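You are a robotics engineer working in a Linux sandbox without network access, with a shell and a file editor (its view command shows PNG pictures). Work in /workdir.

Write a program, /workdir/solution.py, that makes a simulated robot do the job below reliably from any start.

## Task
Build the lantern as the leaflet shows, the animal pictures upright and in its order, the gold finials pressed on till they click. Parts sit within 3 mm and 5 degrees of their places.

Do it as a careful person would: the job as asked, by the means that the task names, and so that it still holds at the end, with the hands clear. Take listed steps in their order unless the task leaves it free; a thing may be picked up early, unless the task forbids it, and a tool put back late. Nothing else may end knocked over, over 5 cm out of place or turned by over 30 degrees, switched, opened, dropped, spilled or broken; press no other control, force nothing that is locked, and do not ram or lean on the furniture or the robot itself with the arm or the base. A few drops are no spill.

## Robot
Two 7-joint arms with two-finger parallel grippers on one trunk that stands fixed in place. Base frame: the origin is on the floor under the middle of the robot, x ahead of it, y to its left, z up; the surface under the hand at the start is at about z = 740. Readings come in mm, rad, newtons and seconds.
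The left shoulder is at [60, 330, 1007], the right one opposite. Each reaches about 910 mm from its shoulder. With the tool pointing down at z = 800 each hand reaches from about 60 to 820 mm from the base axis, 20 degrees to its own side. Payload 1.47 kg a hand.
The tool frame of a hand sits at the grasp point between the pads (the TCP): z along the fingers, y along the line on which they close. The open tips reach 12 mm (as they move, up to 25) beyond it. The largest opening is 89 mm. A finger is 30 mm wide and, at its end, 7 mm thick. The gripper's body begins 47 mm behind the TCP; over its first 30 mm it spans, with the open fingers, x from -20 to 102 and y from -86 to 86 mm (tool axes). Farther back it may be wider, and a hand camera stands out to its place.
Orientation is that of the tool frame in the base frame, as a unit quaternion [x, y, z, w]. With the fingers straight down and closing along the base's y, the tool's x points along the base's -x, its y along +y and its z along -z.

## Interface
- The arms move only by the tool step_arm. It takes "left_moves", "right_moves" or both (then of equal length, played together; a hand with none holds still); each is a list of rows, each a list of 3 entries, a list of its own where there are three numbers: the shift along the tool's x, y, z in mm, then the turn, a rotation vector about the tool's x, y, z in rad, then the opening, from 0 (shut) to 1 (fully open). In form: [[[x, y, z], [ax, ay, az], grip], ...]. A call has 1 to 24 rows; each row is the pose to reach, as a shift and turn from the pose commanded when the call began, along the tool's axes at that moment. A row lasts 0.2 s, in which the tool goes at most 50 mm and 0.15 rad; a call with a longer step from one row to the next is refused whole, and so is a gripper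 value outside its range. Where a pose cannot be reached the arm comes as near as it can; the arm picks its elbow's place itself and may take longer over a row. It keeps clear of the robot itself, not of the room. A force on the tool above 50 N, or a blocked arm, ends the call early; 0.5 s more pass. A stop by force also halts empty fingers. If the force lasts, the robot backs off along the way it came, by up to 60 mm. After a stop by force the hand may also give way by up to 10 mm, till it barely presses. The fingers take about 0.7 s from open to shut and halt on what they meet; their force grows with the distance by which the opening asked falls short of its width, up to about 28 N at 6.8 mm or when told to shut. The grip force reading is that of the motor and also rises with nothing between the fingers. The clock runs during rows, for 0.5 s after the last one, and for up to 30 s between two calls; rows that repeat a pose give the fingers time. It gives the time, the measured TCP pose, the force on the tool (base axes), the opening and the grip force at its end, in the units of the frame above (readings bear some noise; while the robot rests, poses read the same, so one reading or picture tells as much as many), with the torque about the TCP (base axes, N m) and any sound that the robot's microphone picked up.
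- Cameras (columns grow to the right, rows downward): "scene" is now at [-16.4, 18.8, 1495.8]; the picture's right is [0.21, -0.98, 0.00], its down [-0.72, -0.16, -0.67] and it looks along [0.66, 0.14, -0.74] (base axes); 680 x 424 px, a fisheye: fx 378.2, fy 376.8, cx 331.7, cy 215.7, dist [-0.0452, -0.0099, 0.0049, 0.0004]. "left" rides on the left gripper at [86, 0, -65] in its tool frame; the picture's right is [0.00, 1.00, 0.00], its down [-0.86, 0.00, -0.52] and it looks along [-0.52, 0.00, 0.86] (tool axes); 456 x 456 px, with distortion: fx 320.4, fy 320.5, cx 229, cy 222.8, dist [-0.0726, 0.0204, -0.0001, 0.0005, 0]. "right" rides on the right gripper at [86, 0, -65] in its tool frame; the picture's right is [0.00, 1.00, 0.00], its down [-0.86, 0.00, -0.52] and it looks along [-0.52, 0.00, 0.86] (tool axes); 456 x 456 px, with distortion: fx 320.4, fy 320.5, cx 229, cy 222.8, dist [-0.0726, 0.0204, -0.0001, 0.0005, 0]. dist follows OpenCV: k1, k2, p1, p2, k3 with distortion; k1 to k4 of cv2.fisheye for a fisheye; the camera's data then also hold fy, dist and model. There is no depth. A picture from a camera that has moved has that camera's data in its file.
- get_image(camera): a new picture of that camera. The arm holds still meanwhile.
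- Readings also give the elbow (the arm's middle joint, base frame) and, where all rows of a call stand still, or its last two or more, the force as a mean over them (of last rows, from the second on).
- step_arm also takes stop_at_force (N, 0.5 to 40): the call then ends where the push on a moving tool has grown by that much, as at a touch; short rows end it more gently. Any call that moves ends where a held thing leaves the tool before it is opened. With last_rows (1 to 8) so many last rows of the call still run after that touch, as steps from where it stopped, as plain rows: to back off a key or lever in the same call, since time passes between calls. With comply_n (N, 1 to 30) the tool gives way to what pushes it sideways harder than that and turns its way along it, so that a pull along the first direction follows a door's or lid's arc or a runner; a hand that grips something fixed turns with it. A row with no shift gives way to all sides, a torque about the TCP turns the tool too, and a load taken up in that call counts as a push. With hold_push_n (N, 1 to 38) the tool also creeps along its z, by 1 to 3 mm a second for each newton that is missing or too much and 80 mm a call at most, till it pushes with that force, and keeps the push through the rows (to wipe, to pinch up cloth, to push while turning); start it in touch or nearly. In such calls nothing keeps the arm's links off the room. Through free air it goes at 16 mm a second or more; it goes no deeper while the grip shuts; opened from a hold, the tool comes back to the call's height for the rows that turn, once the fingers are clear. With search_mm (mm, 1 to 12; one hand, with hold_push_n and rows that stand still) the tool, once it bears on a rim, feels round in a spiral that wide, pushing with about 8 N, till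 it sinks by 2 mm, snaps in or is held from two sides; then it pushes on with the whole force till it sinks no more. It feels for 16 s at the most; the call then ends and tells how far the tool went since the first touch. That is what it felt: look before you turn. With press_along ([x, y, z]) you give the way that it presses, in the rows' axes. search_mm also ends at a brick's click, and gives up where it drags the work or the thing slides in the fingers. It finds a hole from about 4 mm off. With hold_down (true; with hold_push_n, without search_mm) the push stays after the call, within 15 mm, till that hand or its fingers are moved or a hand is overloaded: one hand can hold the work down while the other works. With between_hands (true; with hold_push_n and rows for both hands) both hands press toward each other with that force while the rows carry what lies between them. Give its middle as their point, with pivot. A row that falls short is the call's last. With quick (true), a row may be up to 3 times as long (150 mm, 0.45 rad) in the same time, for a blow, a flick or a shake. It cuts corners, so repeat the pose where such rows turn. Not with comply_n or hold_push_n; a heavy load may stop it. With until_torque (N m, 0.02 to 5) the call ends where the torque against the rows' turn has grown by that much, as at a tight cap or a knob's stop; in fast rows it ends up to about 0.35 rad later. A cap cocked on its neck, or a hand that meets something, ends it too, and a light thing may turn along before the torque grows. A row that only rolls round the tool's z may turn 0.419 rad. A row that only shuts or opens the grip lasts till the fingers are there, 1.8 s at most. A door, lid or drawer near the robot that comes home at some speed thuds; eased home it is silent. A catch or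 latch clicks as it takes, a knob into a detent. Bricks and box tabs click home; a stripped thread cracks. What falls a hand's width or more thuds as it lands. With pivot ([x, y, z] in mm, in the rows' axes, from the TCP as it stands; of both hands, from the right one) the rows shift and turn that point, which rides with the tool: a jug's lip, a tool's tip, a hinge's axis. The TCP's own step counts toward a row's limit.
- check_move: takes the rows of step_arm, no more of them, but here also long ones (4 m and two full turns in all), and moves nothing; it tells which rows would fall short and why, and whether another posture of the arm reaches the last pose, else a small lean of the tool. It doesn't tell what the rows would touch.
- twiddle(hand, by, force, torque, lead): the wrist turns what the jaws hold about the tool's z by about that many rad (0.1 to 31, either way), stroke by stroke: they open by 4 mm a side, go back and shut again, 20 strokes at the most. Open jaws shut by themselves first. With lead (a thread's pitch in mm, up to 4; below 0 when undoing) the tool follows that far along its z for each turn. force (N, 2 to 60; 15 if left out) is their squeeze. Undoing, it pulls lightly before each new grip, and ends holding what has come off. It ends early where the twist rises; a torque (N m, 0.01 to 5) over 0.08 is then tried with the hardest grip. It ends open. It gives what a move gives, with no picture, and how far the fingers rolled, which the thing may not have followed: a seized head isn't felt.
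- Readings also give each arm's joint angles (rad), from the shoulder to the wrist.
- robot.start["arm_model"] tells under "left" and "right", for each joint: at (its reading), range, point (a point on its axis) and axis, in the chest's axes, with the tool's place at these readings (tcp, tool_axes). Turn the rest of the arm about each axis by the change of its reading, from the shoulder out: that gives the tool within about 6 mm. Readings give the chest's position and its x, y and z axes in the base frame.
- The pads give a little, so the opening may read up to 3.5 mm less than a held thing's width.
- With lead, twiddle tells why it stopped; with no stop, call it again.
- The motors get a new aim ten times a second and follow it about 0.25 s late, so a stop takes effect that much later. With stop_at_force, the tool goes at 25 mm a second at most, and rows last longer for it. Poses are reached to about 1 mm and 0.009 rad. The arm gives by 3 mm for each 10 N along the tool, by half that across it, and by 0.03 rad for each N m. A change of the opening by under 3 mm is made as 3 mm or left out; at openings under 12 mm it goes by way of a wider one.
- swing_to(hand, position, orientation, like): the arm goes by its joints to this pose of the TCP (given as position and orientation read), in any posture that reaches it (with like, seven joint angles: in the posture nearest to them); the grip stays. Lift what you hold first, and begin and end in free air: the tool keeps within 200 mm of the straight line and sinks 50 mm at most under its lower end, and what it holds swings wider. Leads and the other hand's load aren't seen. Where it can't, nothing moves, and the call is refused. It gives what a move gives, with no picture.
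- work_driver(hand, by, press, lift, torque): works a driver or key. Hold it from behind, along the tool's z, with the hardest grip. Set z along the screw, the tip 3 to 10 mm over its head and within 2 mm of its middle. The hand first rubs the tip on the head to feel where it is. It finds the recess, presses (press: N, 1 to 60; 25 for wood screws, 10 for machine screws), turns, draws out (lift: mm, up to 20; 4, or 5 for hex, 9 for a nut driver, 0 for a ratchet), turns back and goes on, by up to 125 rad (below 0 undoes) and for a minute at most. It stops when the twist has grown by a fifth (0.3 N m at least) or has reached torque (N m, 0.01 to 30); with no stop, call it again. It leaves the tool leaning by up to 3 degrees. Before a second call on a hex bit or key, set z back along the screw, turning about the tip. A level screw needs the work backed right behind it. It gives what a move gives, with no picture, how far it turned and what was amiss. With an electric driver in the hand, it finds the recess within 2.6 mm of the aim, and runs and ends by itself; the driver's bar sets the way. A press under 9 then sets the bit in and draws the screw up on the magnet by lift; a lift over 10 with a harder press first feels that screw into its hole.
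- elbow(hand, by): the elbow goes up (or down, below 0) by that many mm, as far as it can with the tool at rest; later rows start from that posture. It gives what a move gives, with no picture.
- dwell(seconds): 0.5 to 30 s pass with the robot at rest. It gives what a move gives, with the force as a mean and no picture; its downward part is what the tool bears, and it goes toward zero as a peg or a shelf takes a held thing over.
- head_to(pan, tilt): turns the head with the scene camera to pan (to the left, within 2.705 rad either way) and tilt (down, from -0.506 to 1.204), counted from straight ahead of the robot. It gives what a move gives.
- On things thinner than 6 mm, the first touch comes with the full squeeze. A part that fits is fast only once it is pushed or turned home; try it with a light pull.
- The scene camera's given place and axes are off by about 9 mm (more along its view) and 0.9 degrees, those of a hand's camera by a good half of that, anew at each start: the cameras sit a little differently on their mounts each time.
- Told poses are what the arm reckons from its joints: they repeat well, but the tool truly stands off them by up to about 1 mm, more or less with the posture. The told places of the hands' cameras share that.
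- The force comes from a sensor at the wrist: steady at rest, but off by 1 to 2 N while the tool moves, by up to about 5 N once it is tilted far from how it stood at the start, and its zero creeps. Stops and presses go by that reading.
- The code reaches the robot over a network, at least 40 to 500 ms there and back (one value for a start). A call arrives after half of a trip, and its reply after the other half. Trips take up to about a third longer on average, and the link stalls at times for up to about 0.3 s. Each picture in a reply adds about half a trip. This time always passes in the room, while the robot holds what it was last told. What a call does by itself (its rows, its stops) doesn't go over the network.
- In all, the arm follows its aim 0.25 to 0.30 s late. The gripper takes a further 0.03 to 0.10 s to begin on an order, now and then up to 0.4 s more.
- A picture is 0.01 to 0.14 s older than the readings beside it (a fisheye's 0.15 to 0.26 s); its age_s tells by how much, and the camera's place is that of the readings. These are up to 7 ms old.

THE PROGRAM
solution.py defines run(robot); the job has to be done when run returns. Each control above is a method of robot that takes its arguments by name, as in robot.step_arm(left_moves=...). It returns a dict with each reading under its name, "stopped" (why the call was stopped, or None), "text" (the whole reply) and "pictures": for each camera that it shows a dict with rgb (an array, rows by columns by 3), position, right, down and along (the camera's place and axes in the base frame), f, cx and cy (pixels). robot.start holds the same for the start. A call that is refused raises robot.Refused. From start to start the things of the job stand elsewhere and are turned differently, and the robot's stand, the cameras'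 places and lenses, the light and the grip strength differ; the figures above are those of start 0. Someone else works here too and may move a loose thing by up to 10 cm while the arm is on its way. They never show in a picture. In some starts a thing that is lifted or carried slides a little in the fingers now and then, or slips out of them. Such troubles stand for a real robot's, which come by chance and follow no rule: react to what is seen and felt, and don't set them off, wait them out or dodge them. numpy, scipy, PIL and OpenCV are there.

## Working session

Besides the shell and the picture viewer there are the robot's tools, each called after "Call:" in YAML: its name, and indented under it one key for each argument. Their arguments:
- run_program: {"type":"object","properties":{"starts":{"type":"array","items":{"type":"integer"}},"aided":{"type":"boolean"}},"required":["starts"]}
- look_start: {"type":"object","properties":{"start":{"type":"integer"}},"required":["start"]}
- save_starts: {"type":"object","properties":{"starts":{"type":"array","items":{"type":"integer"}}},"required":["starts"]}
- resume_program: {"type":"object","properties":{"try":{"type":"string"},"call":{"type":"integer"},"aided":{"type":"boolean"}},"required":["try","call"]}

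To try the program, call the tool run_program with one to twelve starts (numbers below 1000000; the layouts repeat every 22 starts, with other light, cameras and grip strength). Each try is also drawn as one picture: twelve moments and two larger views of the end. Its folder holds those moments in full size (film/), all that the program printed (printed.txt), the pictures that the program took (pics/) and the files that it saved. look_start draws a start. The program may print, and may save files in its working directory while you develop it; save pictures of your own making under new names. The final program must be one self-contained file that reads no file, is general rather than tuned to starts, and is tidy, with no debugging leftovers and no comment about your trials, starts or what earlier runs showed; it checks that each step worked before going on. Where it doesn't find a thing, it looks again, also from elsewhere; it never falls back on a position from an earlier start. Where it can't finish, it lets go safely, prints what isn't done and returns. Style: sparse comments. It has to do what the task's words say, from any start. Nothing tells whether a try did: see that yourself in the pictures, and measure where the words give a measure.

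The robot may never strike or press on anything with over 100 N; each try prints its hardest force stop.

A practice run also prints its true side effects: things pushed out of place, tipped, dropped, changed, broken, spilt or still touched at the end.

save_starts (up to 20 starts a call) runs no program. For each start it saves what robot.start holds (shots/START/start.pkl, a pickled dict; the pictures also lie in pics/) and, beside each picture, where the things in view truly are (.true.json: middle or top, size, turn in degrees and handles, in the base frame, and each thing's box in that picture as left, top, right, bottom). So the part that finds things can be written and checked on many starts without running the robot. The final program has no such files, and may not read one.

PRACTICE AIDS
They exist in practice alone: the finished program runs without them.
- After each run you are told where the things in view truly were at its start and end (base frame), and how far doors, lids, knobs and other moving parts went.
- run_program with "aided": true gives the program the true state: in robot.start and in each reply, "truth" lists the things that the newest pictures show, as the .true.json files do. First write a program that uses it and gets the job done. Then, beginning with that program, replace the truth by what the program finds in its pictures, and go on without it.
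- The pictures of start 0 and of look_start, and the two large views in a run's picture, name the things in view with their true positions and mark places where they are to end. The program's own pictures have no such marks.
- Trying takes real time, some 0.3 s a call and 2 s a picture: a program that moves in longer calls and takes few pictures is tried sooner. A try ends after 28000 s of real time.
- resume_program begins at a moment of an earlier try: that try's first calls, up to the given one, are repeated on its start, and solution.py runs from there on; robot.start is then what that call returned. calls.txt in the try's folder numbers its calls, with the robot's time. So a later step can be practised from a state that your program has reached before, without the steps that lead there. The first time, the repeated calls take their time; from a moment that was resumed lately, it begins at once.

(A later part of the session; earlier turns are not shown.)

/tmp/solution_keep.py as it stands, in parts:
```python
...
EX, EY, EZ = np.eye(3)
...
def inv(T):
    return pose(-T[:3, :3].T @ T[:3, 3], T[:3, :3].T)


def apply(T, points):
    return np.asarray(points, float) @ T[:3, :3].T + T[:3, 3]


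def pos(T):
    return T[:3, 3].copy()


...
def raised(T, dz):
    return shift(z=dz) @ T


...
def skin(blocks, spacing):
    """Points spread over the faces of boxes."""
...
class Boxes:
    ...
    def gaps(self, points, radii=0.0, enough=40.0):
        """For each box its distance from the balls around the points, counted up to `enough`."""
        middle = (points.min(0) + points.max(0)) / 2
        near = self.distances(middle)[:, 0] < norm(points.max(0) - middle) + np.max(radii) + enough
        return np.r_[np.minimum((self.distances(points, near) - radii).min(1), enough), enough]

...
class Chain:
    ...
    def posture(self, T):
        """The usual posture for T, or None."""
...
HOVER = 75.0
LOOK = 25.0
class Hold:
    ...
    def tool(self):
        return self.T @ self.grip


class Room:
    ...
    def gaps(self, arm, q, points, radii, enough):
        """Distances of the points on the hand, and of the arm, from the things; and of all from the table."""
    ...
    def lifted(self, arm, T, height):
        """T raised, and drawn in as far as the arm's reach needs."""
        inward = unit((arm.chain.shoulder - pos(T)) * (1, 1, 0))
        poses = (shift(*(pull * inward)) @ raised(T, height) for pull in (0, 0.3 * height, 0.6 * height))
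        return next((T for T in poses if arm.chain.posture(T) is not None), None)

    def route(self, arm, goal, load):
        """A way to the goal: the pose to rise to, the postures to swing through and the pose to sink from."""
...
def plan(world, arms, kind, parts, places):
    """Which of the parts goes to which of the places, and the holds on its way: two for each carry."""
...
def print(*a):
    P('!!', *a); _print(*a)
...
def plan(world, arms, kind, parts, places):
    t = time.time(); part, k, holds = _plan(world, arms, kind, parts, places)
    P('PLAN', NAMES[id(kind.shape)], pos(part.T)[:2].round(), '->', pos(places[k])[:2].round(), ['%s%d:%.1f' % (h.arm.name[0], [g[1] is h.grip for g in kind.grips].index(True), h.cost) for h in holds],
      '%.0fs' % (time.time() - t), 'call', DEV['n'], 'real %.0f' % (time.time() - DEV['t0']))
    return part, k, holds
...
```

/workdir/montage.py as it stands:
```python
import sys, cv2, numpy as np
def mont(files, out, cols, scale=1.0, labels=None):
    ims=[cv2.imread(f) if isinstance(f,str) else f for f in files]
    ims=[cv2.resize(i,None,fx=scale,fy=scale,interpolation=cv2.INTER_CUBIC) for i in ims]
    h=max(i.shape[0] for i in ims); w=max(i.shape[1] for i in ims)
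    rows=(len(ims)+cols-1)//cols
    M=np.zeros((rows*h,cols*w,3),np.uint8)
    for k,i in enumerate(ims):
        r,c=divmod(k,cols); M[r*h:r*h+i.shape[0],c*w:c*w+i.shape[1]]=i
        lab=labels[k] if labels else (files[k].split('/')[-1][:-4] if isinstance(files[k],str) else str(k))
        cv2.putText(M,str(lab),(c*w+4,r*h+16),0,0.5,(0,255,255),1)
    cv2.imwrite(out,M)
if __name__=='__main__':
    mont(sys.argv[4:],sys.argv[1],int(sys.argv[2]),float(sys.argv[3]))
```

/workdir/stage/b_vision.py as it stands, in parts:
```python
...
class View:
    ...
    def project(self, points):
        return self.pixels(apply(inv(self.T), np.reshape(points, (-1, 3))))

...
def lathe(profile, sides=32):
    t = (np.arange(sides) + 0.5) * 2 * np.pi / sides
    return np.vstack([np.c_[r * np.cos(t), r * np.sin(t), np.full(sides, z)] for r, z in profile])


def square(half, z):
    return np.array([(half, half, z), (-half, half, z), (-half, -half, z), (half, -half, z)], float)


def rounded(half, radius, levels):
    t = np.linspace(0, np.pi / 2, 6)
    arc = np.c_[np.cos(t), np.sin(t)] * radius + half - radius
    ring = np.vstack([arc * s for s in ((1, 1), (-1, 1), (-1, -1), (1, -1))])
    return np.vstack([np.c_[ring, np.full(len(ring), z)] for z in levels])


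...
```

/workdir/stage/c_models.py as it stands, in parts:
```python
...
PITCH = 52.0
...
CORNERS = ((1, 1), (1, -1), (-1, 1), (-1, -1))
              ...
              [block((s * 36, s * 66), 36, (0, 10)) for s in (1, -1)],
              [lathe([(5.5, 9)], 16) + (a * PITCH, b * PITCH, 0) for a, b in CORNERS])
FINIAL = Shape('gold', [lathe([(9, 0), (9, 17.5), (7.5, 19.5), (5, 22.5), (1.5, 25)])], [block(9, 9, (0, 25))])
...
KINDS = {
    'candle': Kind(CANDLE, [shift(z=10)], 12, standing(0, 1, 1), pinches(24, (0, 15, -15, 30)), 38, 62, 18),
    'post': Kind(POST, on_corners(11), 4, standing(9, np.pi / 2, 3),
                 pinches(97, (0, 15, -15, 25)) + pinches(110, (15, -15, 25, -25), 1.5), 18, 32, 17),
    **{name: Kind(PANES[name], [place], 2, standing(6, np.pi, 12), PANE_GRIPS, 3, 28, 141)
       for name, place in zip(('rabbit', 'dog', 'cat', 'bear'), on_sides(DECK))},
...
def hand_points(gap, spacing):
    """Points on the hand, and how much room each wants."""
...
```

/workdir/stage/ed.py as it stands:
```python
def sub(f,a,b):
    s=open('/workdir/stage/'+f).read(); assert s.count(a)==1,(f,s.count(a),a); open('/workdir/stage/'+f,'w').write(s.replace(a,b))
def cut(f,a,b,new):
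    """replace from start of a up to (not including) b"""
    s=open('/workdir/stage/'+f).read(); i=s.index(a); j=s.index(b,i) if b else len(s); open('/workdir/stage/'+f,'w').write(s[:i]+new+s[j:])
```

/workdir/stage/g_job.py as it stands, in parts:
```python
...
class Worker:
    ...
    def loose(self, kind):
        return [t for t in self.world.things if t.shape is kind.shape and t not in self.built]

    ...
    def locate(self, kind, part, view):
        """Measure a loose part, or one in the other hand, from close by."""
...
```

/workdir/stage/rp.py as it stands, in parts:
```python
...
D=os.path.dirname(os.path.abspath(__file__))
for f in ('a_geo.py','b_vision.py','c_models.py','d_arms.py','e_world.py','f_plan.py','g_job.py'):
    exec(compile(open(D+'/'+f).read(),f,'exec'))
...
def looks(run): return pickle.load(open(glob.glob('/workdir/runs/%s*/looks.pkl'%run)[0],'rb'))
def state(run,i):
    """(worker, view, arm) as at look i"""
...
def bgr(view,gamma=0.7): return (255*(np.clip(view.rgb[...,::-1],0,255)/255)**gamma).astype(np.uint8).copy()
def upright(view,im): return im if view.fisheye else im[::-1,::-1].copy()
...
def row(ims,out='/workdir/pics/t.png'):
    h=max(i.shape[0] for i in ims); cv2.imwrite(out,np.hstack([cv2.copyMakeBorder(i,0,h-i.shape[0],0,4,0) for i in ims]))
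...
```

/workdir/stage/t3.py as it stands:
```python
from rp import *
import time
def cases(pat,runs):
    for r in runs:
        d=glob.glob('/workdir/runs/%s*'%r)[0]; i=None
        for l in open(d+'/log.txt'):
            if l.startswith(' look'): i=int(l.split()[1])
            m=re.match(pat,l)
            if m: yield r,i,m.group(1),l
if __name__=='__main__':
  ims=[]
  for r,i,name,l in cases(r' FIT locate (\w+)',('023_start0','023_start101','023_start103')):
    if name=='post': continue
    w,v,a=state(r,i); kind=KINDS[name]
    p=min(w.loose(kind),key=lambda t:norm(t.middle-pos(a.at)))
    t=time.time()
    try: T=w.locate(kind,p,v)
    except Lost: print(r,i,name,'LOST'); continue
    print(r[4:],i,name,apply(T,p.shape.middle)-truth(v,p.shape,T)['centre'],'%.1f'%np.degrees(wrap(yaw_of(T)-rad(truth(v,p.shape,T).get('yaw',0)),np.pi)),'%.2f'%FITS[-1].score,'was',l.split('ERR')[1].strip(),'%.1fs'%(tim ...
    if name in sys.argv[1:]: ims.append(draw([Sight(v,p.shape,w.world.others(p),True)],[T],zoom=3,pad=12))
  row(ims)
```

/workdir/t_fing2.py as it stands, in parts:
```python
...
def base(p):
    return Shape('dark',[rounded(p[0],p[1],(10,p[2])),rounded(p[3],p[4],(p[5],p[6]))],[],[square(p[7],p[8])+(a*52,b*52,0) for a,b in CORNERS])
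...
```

View /workdir/pics/t.png

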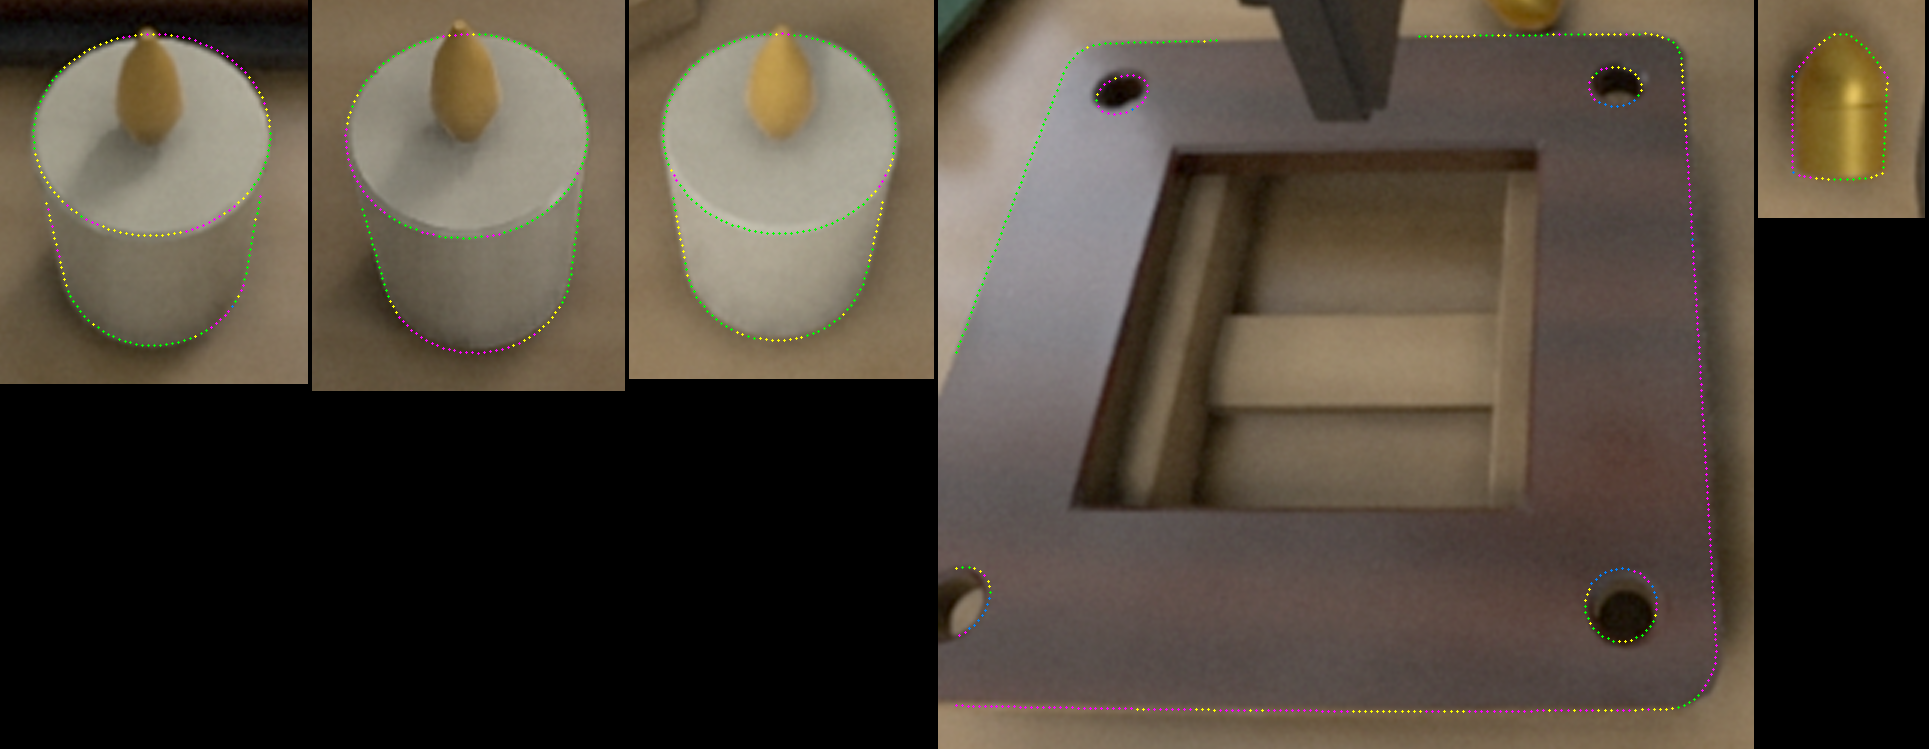

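```bash
cd /workdir/stage && python3 - <<'E'
from rp import *
seen={}
for e in looks('023_start103'):
    for t in e['truth']: seen.setdefault(t['name'],t)
for t in seen.values(): print(t['name'],t['size'],t.get('foot_top_z'))
w,v,a=state('023_start103',69)
p=w.loose(KINDS['frame'])[0]; T=w.locate(KINDS['frame'],p,v)
# rectify at the top's level
res=[]
for z in (10,):
    g=np.stack(np.meshgrid(np.arange(-75,75,0.2),np.arange(-75,75,0.2),[z]),-1)[:,:,0]
    uv=np.float32(v.project(apply(T,g.reshape(-1,3))).reshape(750,750,2))
    im=cv2.remap(bgr(v),uv,None,cv2.INTER_CUBIC)
    for h in (36,66): cv2.rectangle(im,(375-5*h,)*2,(375+5*h,)*2,(0,255,0),1)
    for a_,b in CORNERS: cv2.circle(im,(375+260*a_,375+260*b),22,(0,255,0),1)
    res.append(im)
w,v,a=state('023_start103',70); res.append(upright(v,cv2.resize(bgr(v),(750,750))))
row(res)
E
```

```text
electric candle [38.0, 38.0, 75.0] [740.0, 815.0]
grooved post [18.0, 18.0, 158.0] [749.0, 907.0]
rabbit pane [94.0, 3.0, 96.0] [746.0, 842.0]
fret rail [94.0, 12.0, 22.0] [740.0, 762.0]
dog pane [94.0, 3.0, 96.0] [746.0, 842.0]
cat pane [94.0, 3.0, 96.0] [746.0, 842.0]
bear pane [94.0, 3.0, 96.0] [746.0, 842.0]
top frame [132.0, 132.0, 10.0] [756.0, 766.0]
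lantern roof [84.0, 84.0, 61.0] [740.0, 801.0]
gold finial [18.0, 18.0, 25.0] [740.0, 758.0]
```

View /workdir/pics/t.png

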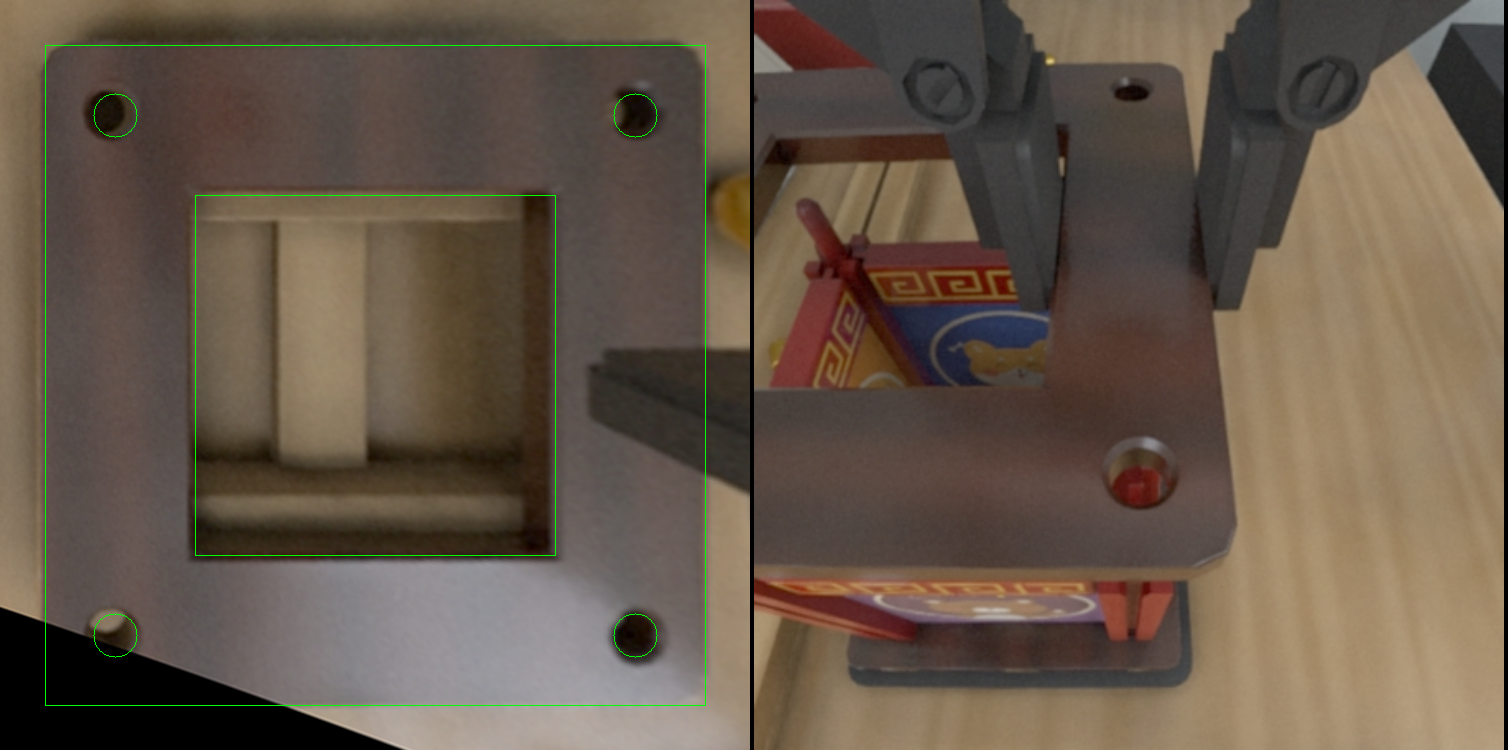

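```bash
cd /workdir/stage && python3 - <<'E'
from ed import *
sub('b_vision.py',"    ring = np.vstack([arc * s for s in ((1, 1), (-1, 1), (-1, -1), (1, -1))])\n    return np.vstack([np.c_[ring, np.full(len(ring), z)] for z in levels])",
"    ring = np.vstack([arc, arc[::-1] * (-1, 1), -arc, arc[::-1] * (1, -1)])\n    return np.vstack([np.c_[ring, np.full(len(ring), z)] for z in levels])")
sub('c_models.py',"""              [lathe([(5.5, 9)], 16) + (a * PITCH, b * PITCH, 0) for a, b in CORNERS])""",
"""              creases=[rounded(66, 7, [9.6]), square(36.3, 9.7)])""")
E
python3 t3.py frame | grep frame; tail -14 ../runs/023_start103/log.txt | cut -c1-130; cat > t4.py <<'E'
from rp import *
w,v,a=state('023_start103',73); kind=KINDS['finial']
for x in w.bot.arms: x.opening=x.gap
B=w.base.T
part,k,holds=plan(w.world,w.bot.arms,kind,w.loose(kind),[B@p for p in kind.places])
print([pos(p.T) for p in w.loose(kind)],k,[(h.arm.name,h.cost,pos(h.tool),h.tool[:3,2]) for h in holds])
arm=holds[0].arm
arm.at=arm.aim=raised(holds[0].tool,HOVER); arm.q=arm.chain.posture(arm.at); arm.part=part; arm.grip=holds[0].grip; arm.opening=0; part.T=arm.at@inv(arm.grip)
goal=raised(holds[-1].tool,kind.entry+LOOK)
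room=w.room(arm); pts,rr=hand_points(0,20)
print(arm.q,arm.chain.posture(goal))
for h in (0,60,130,200):
  for T in (arm.at,goal):
    A=room.lifted(arm,T,h); 
    print(h,None if A is None else (pos(A),room.gaps(arm,arm.chain.posture(A),pts,rr,30)[0].min()))
load=apply(arm.part.T, skin(arm.part.shape.blocks, 12))
try: print(room.route(arm,goal,apply(inv(arm.at), np.vstack([load, load - 12 * EZ])))[1])
except Trouble as t: print(t)
E
python3 t4.py
```

```text
start103 69 frame [0.5 0.4 0.2] -89.6 0.76 was [1. 1. 0.] 1.2s
PLAN finial [579. 260.] -> [539.  48.] ['r2:7.6', 'r2:2.2'] 14s call 464 real 978
   465 swing r 0  t778 [ 644.6  139.5 1007. ] F [-0.6  0.  -0.7] g 41.2  
   466 swing r 0  t780 [557.1 248.2 974. ] F [-0.3 -0.3 -0.1] g 41.2  
   467 step_ r 4  t782 [557.1 248.9 844.6] F [-0.3 -0.2 -0.2] g 41.2  
   468 step_ r 1  t783 [557.  249.1 844.6] F [ 0.1 -0.4 -0.2] g 34.4  
 look 73 right call 470
 FIT locate finial 0.70 45 moved [ 0.4  0.1 -0. ] deg [-0.4  0.  -0. ] swell -0.14 ERR [ 0.6  0.2 -0. ]
   471 step_ r 1  t786 [557.1 248.4 834.5] F [-0.3 -0.1 -0.5] g 34.4  
   472 step_ r 14 5 t789 [558.1 248.  770.5] F [-1.4 -0.3  2.1] g 34.4  
   473 step_ r 1  t790 [558.7 247.3 769.7] F [-0.1 -0.4  1.1] g 17.6  
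   474 step_ r 8  t793 [558.6 247.4 843.6] F [-0.6  0.  -0.6] g 17.6  
!! finial: no free way for the right arm
!! not finished: no free way for the right arm
END real 1003 calls 474
[array([579.5, 260.4, 749. ]), array([751.5,   6.9, 749. ]), array([702.5,  -7.4, 749. ]), array([ 609.8, -350.3,  749. ])] 3 [('right', np.float64(7.564153853472751), array([557.1, 248.4, 769.4]), array([ 0.8,  0.4, -0.5])), ('right', np.float64(2.155908016414645), array([526.7,  35. , 922.2]), array([ 0.4,  0.4, -0.9]))]
[ 1.5  1.1 -0.9  1.6 -0.2 -0.3  0.9] [0.6 0.1 0.  2.1 0.2 0.4 2.9]
0 (array([557.1, 248.4, 844.4]), np.float64(4.384847479643522))
0 (array([526.7,  35. , 959.2]), np.float64(24.733170306708065))
60 (array([557.1, 248.4, 904.4]), np.float64(15.978276391825663))
60 (array([ 526.7,   35. , 1019.2]), np.float64(30.0))
130 (array([557.1, 248.4, 974.4]), np.float64(30.0))
130 (array([ 495.9,   11. , 1089.2]), np.float64(30.0))
200 (array([ 557.1,  248.4, 1044.4]), np.float64(30.0))
200 None
[array([ 1.3,  0.6, -0.5,  1.6, -0.9,  0.1,  1. ]), array([0.6, 0.1, 0. , 2.1, 0.2, 0.4, 2.9])]
```

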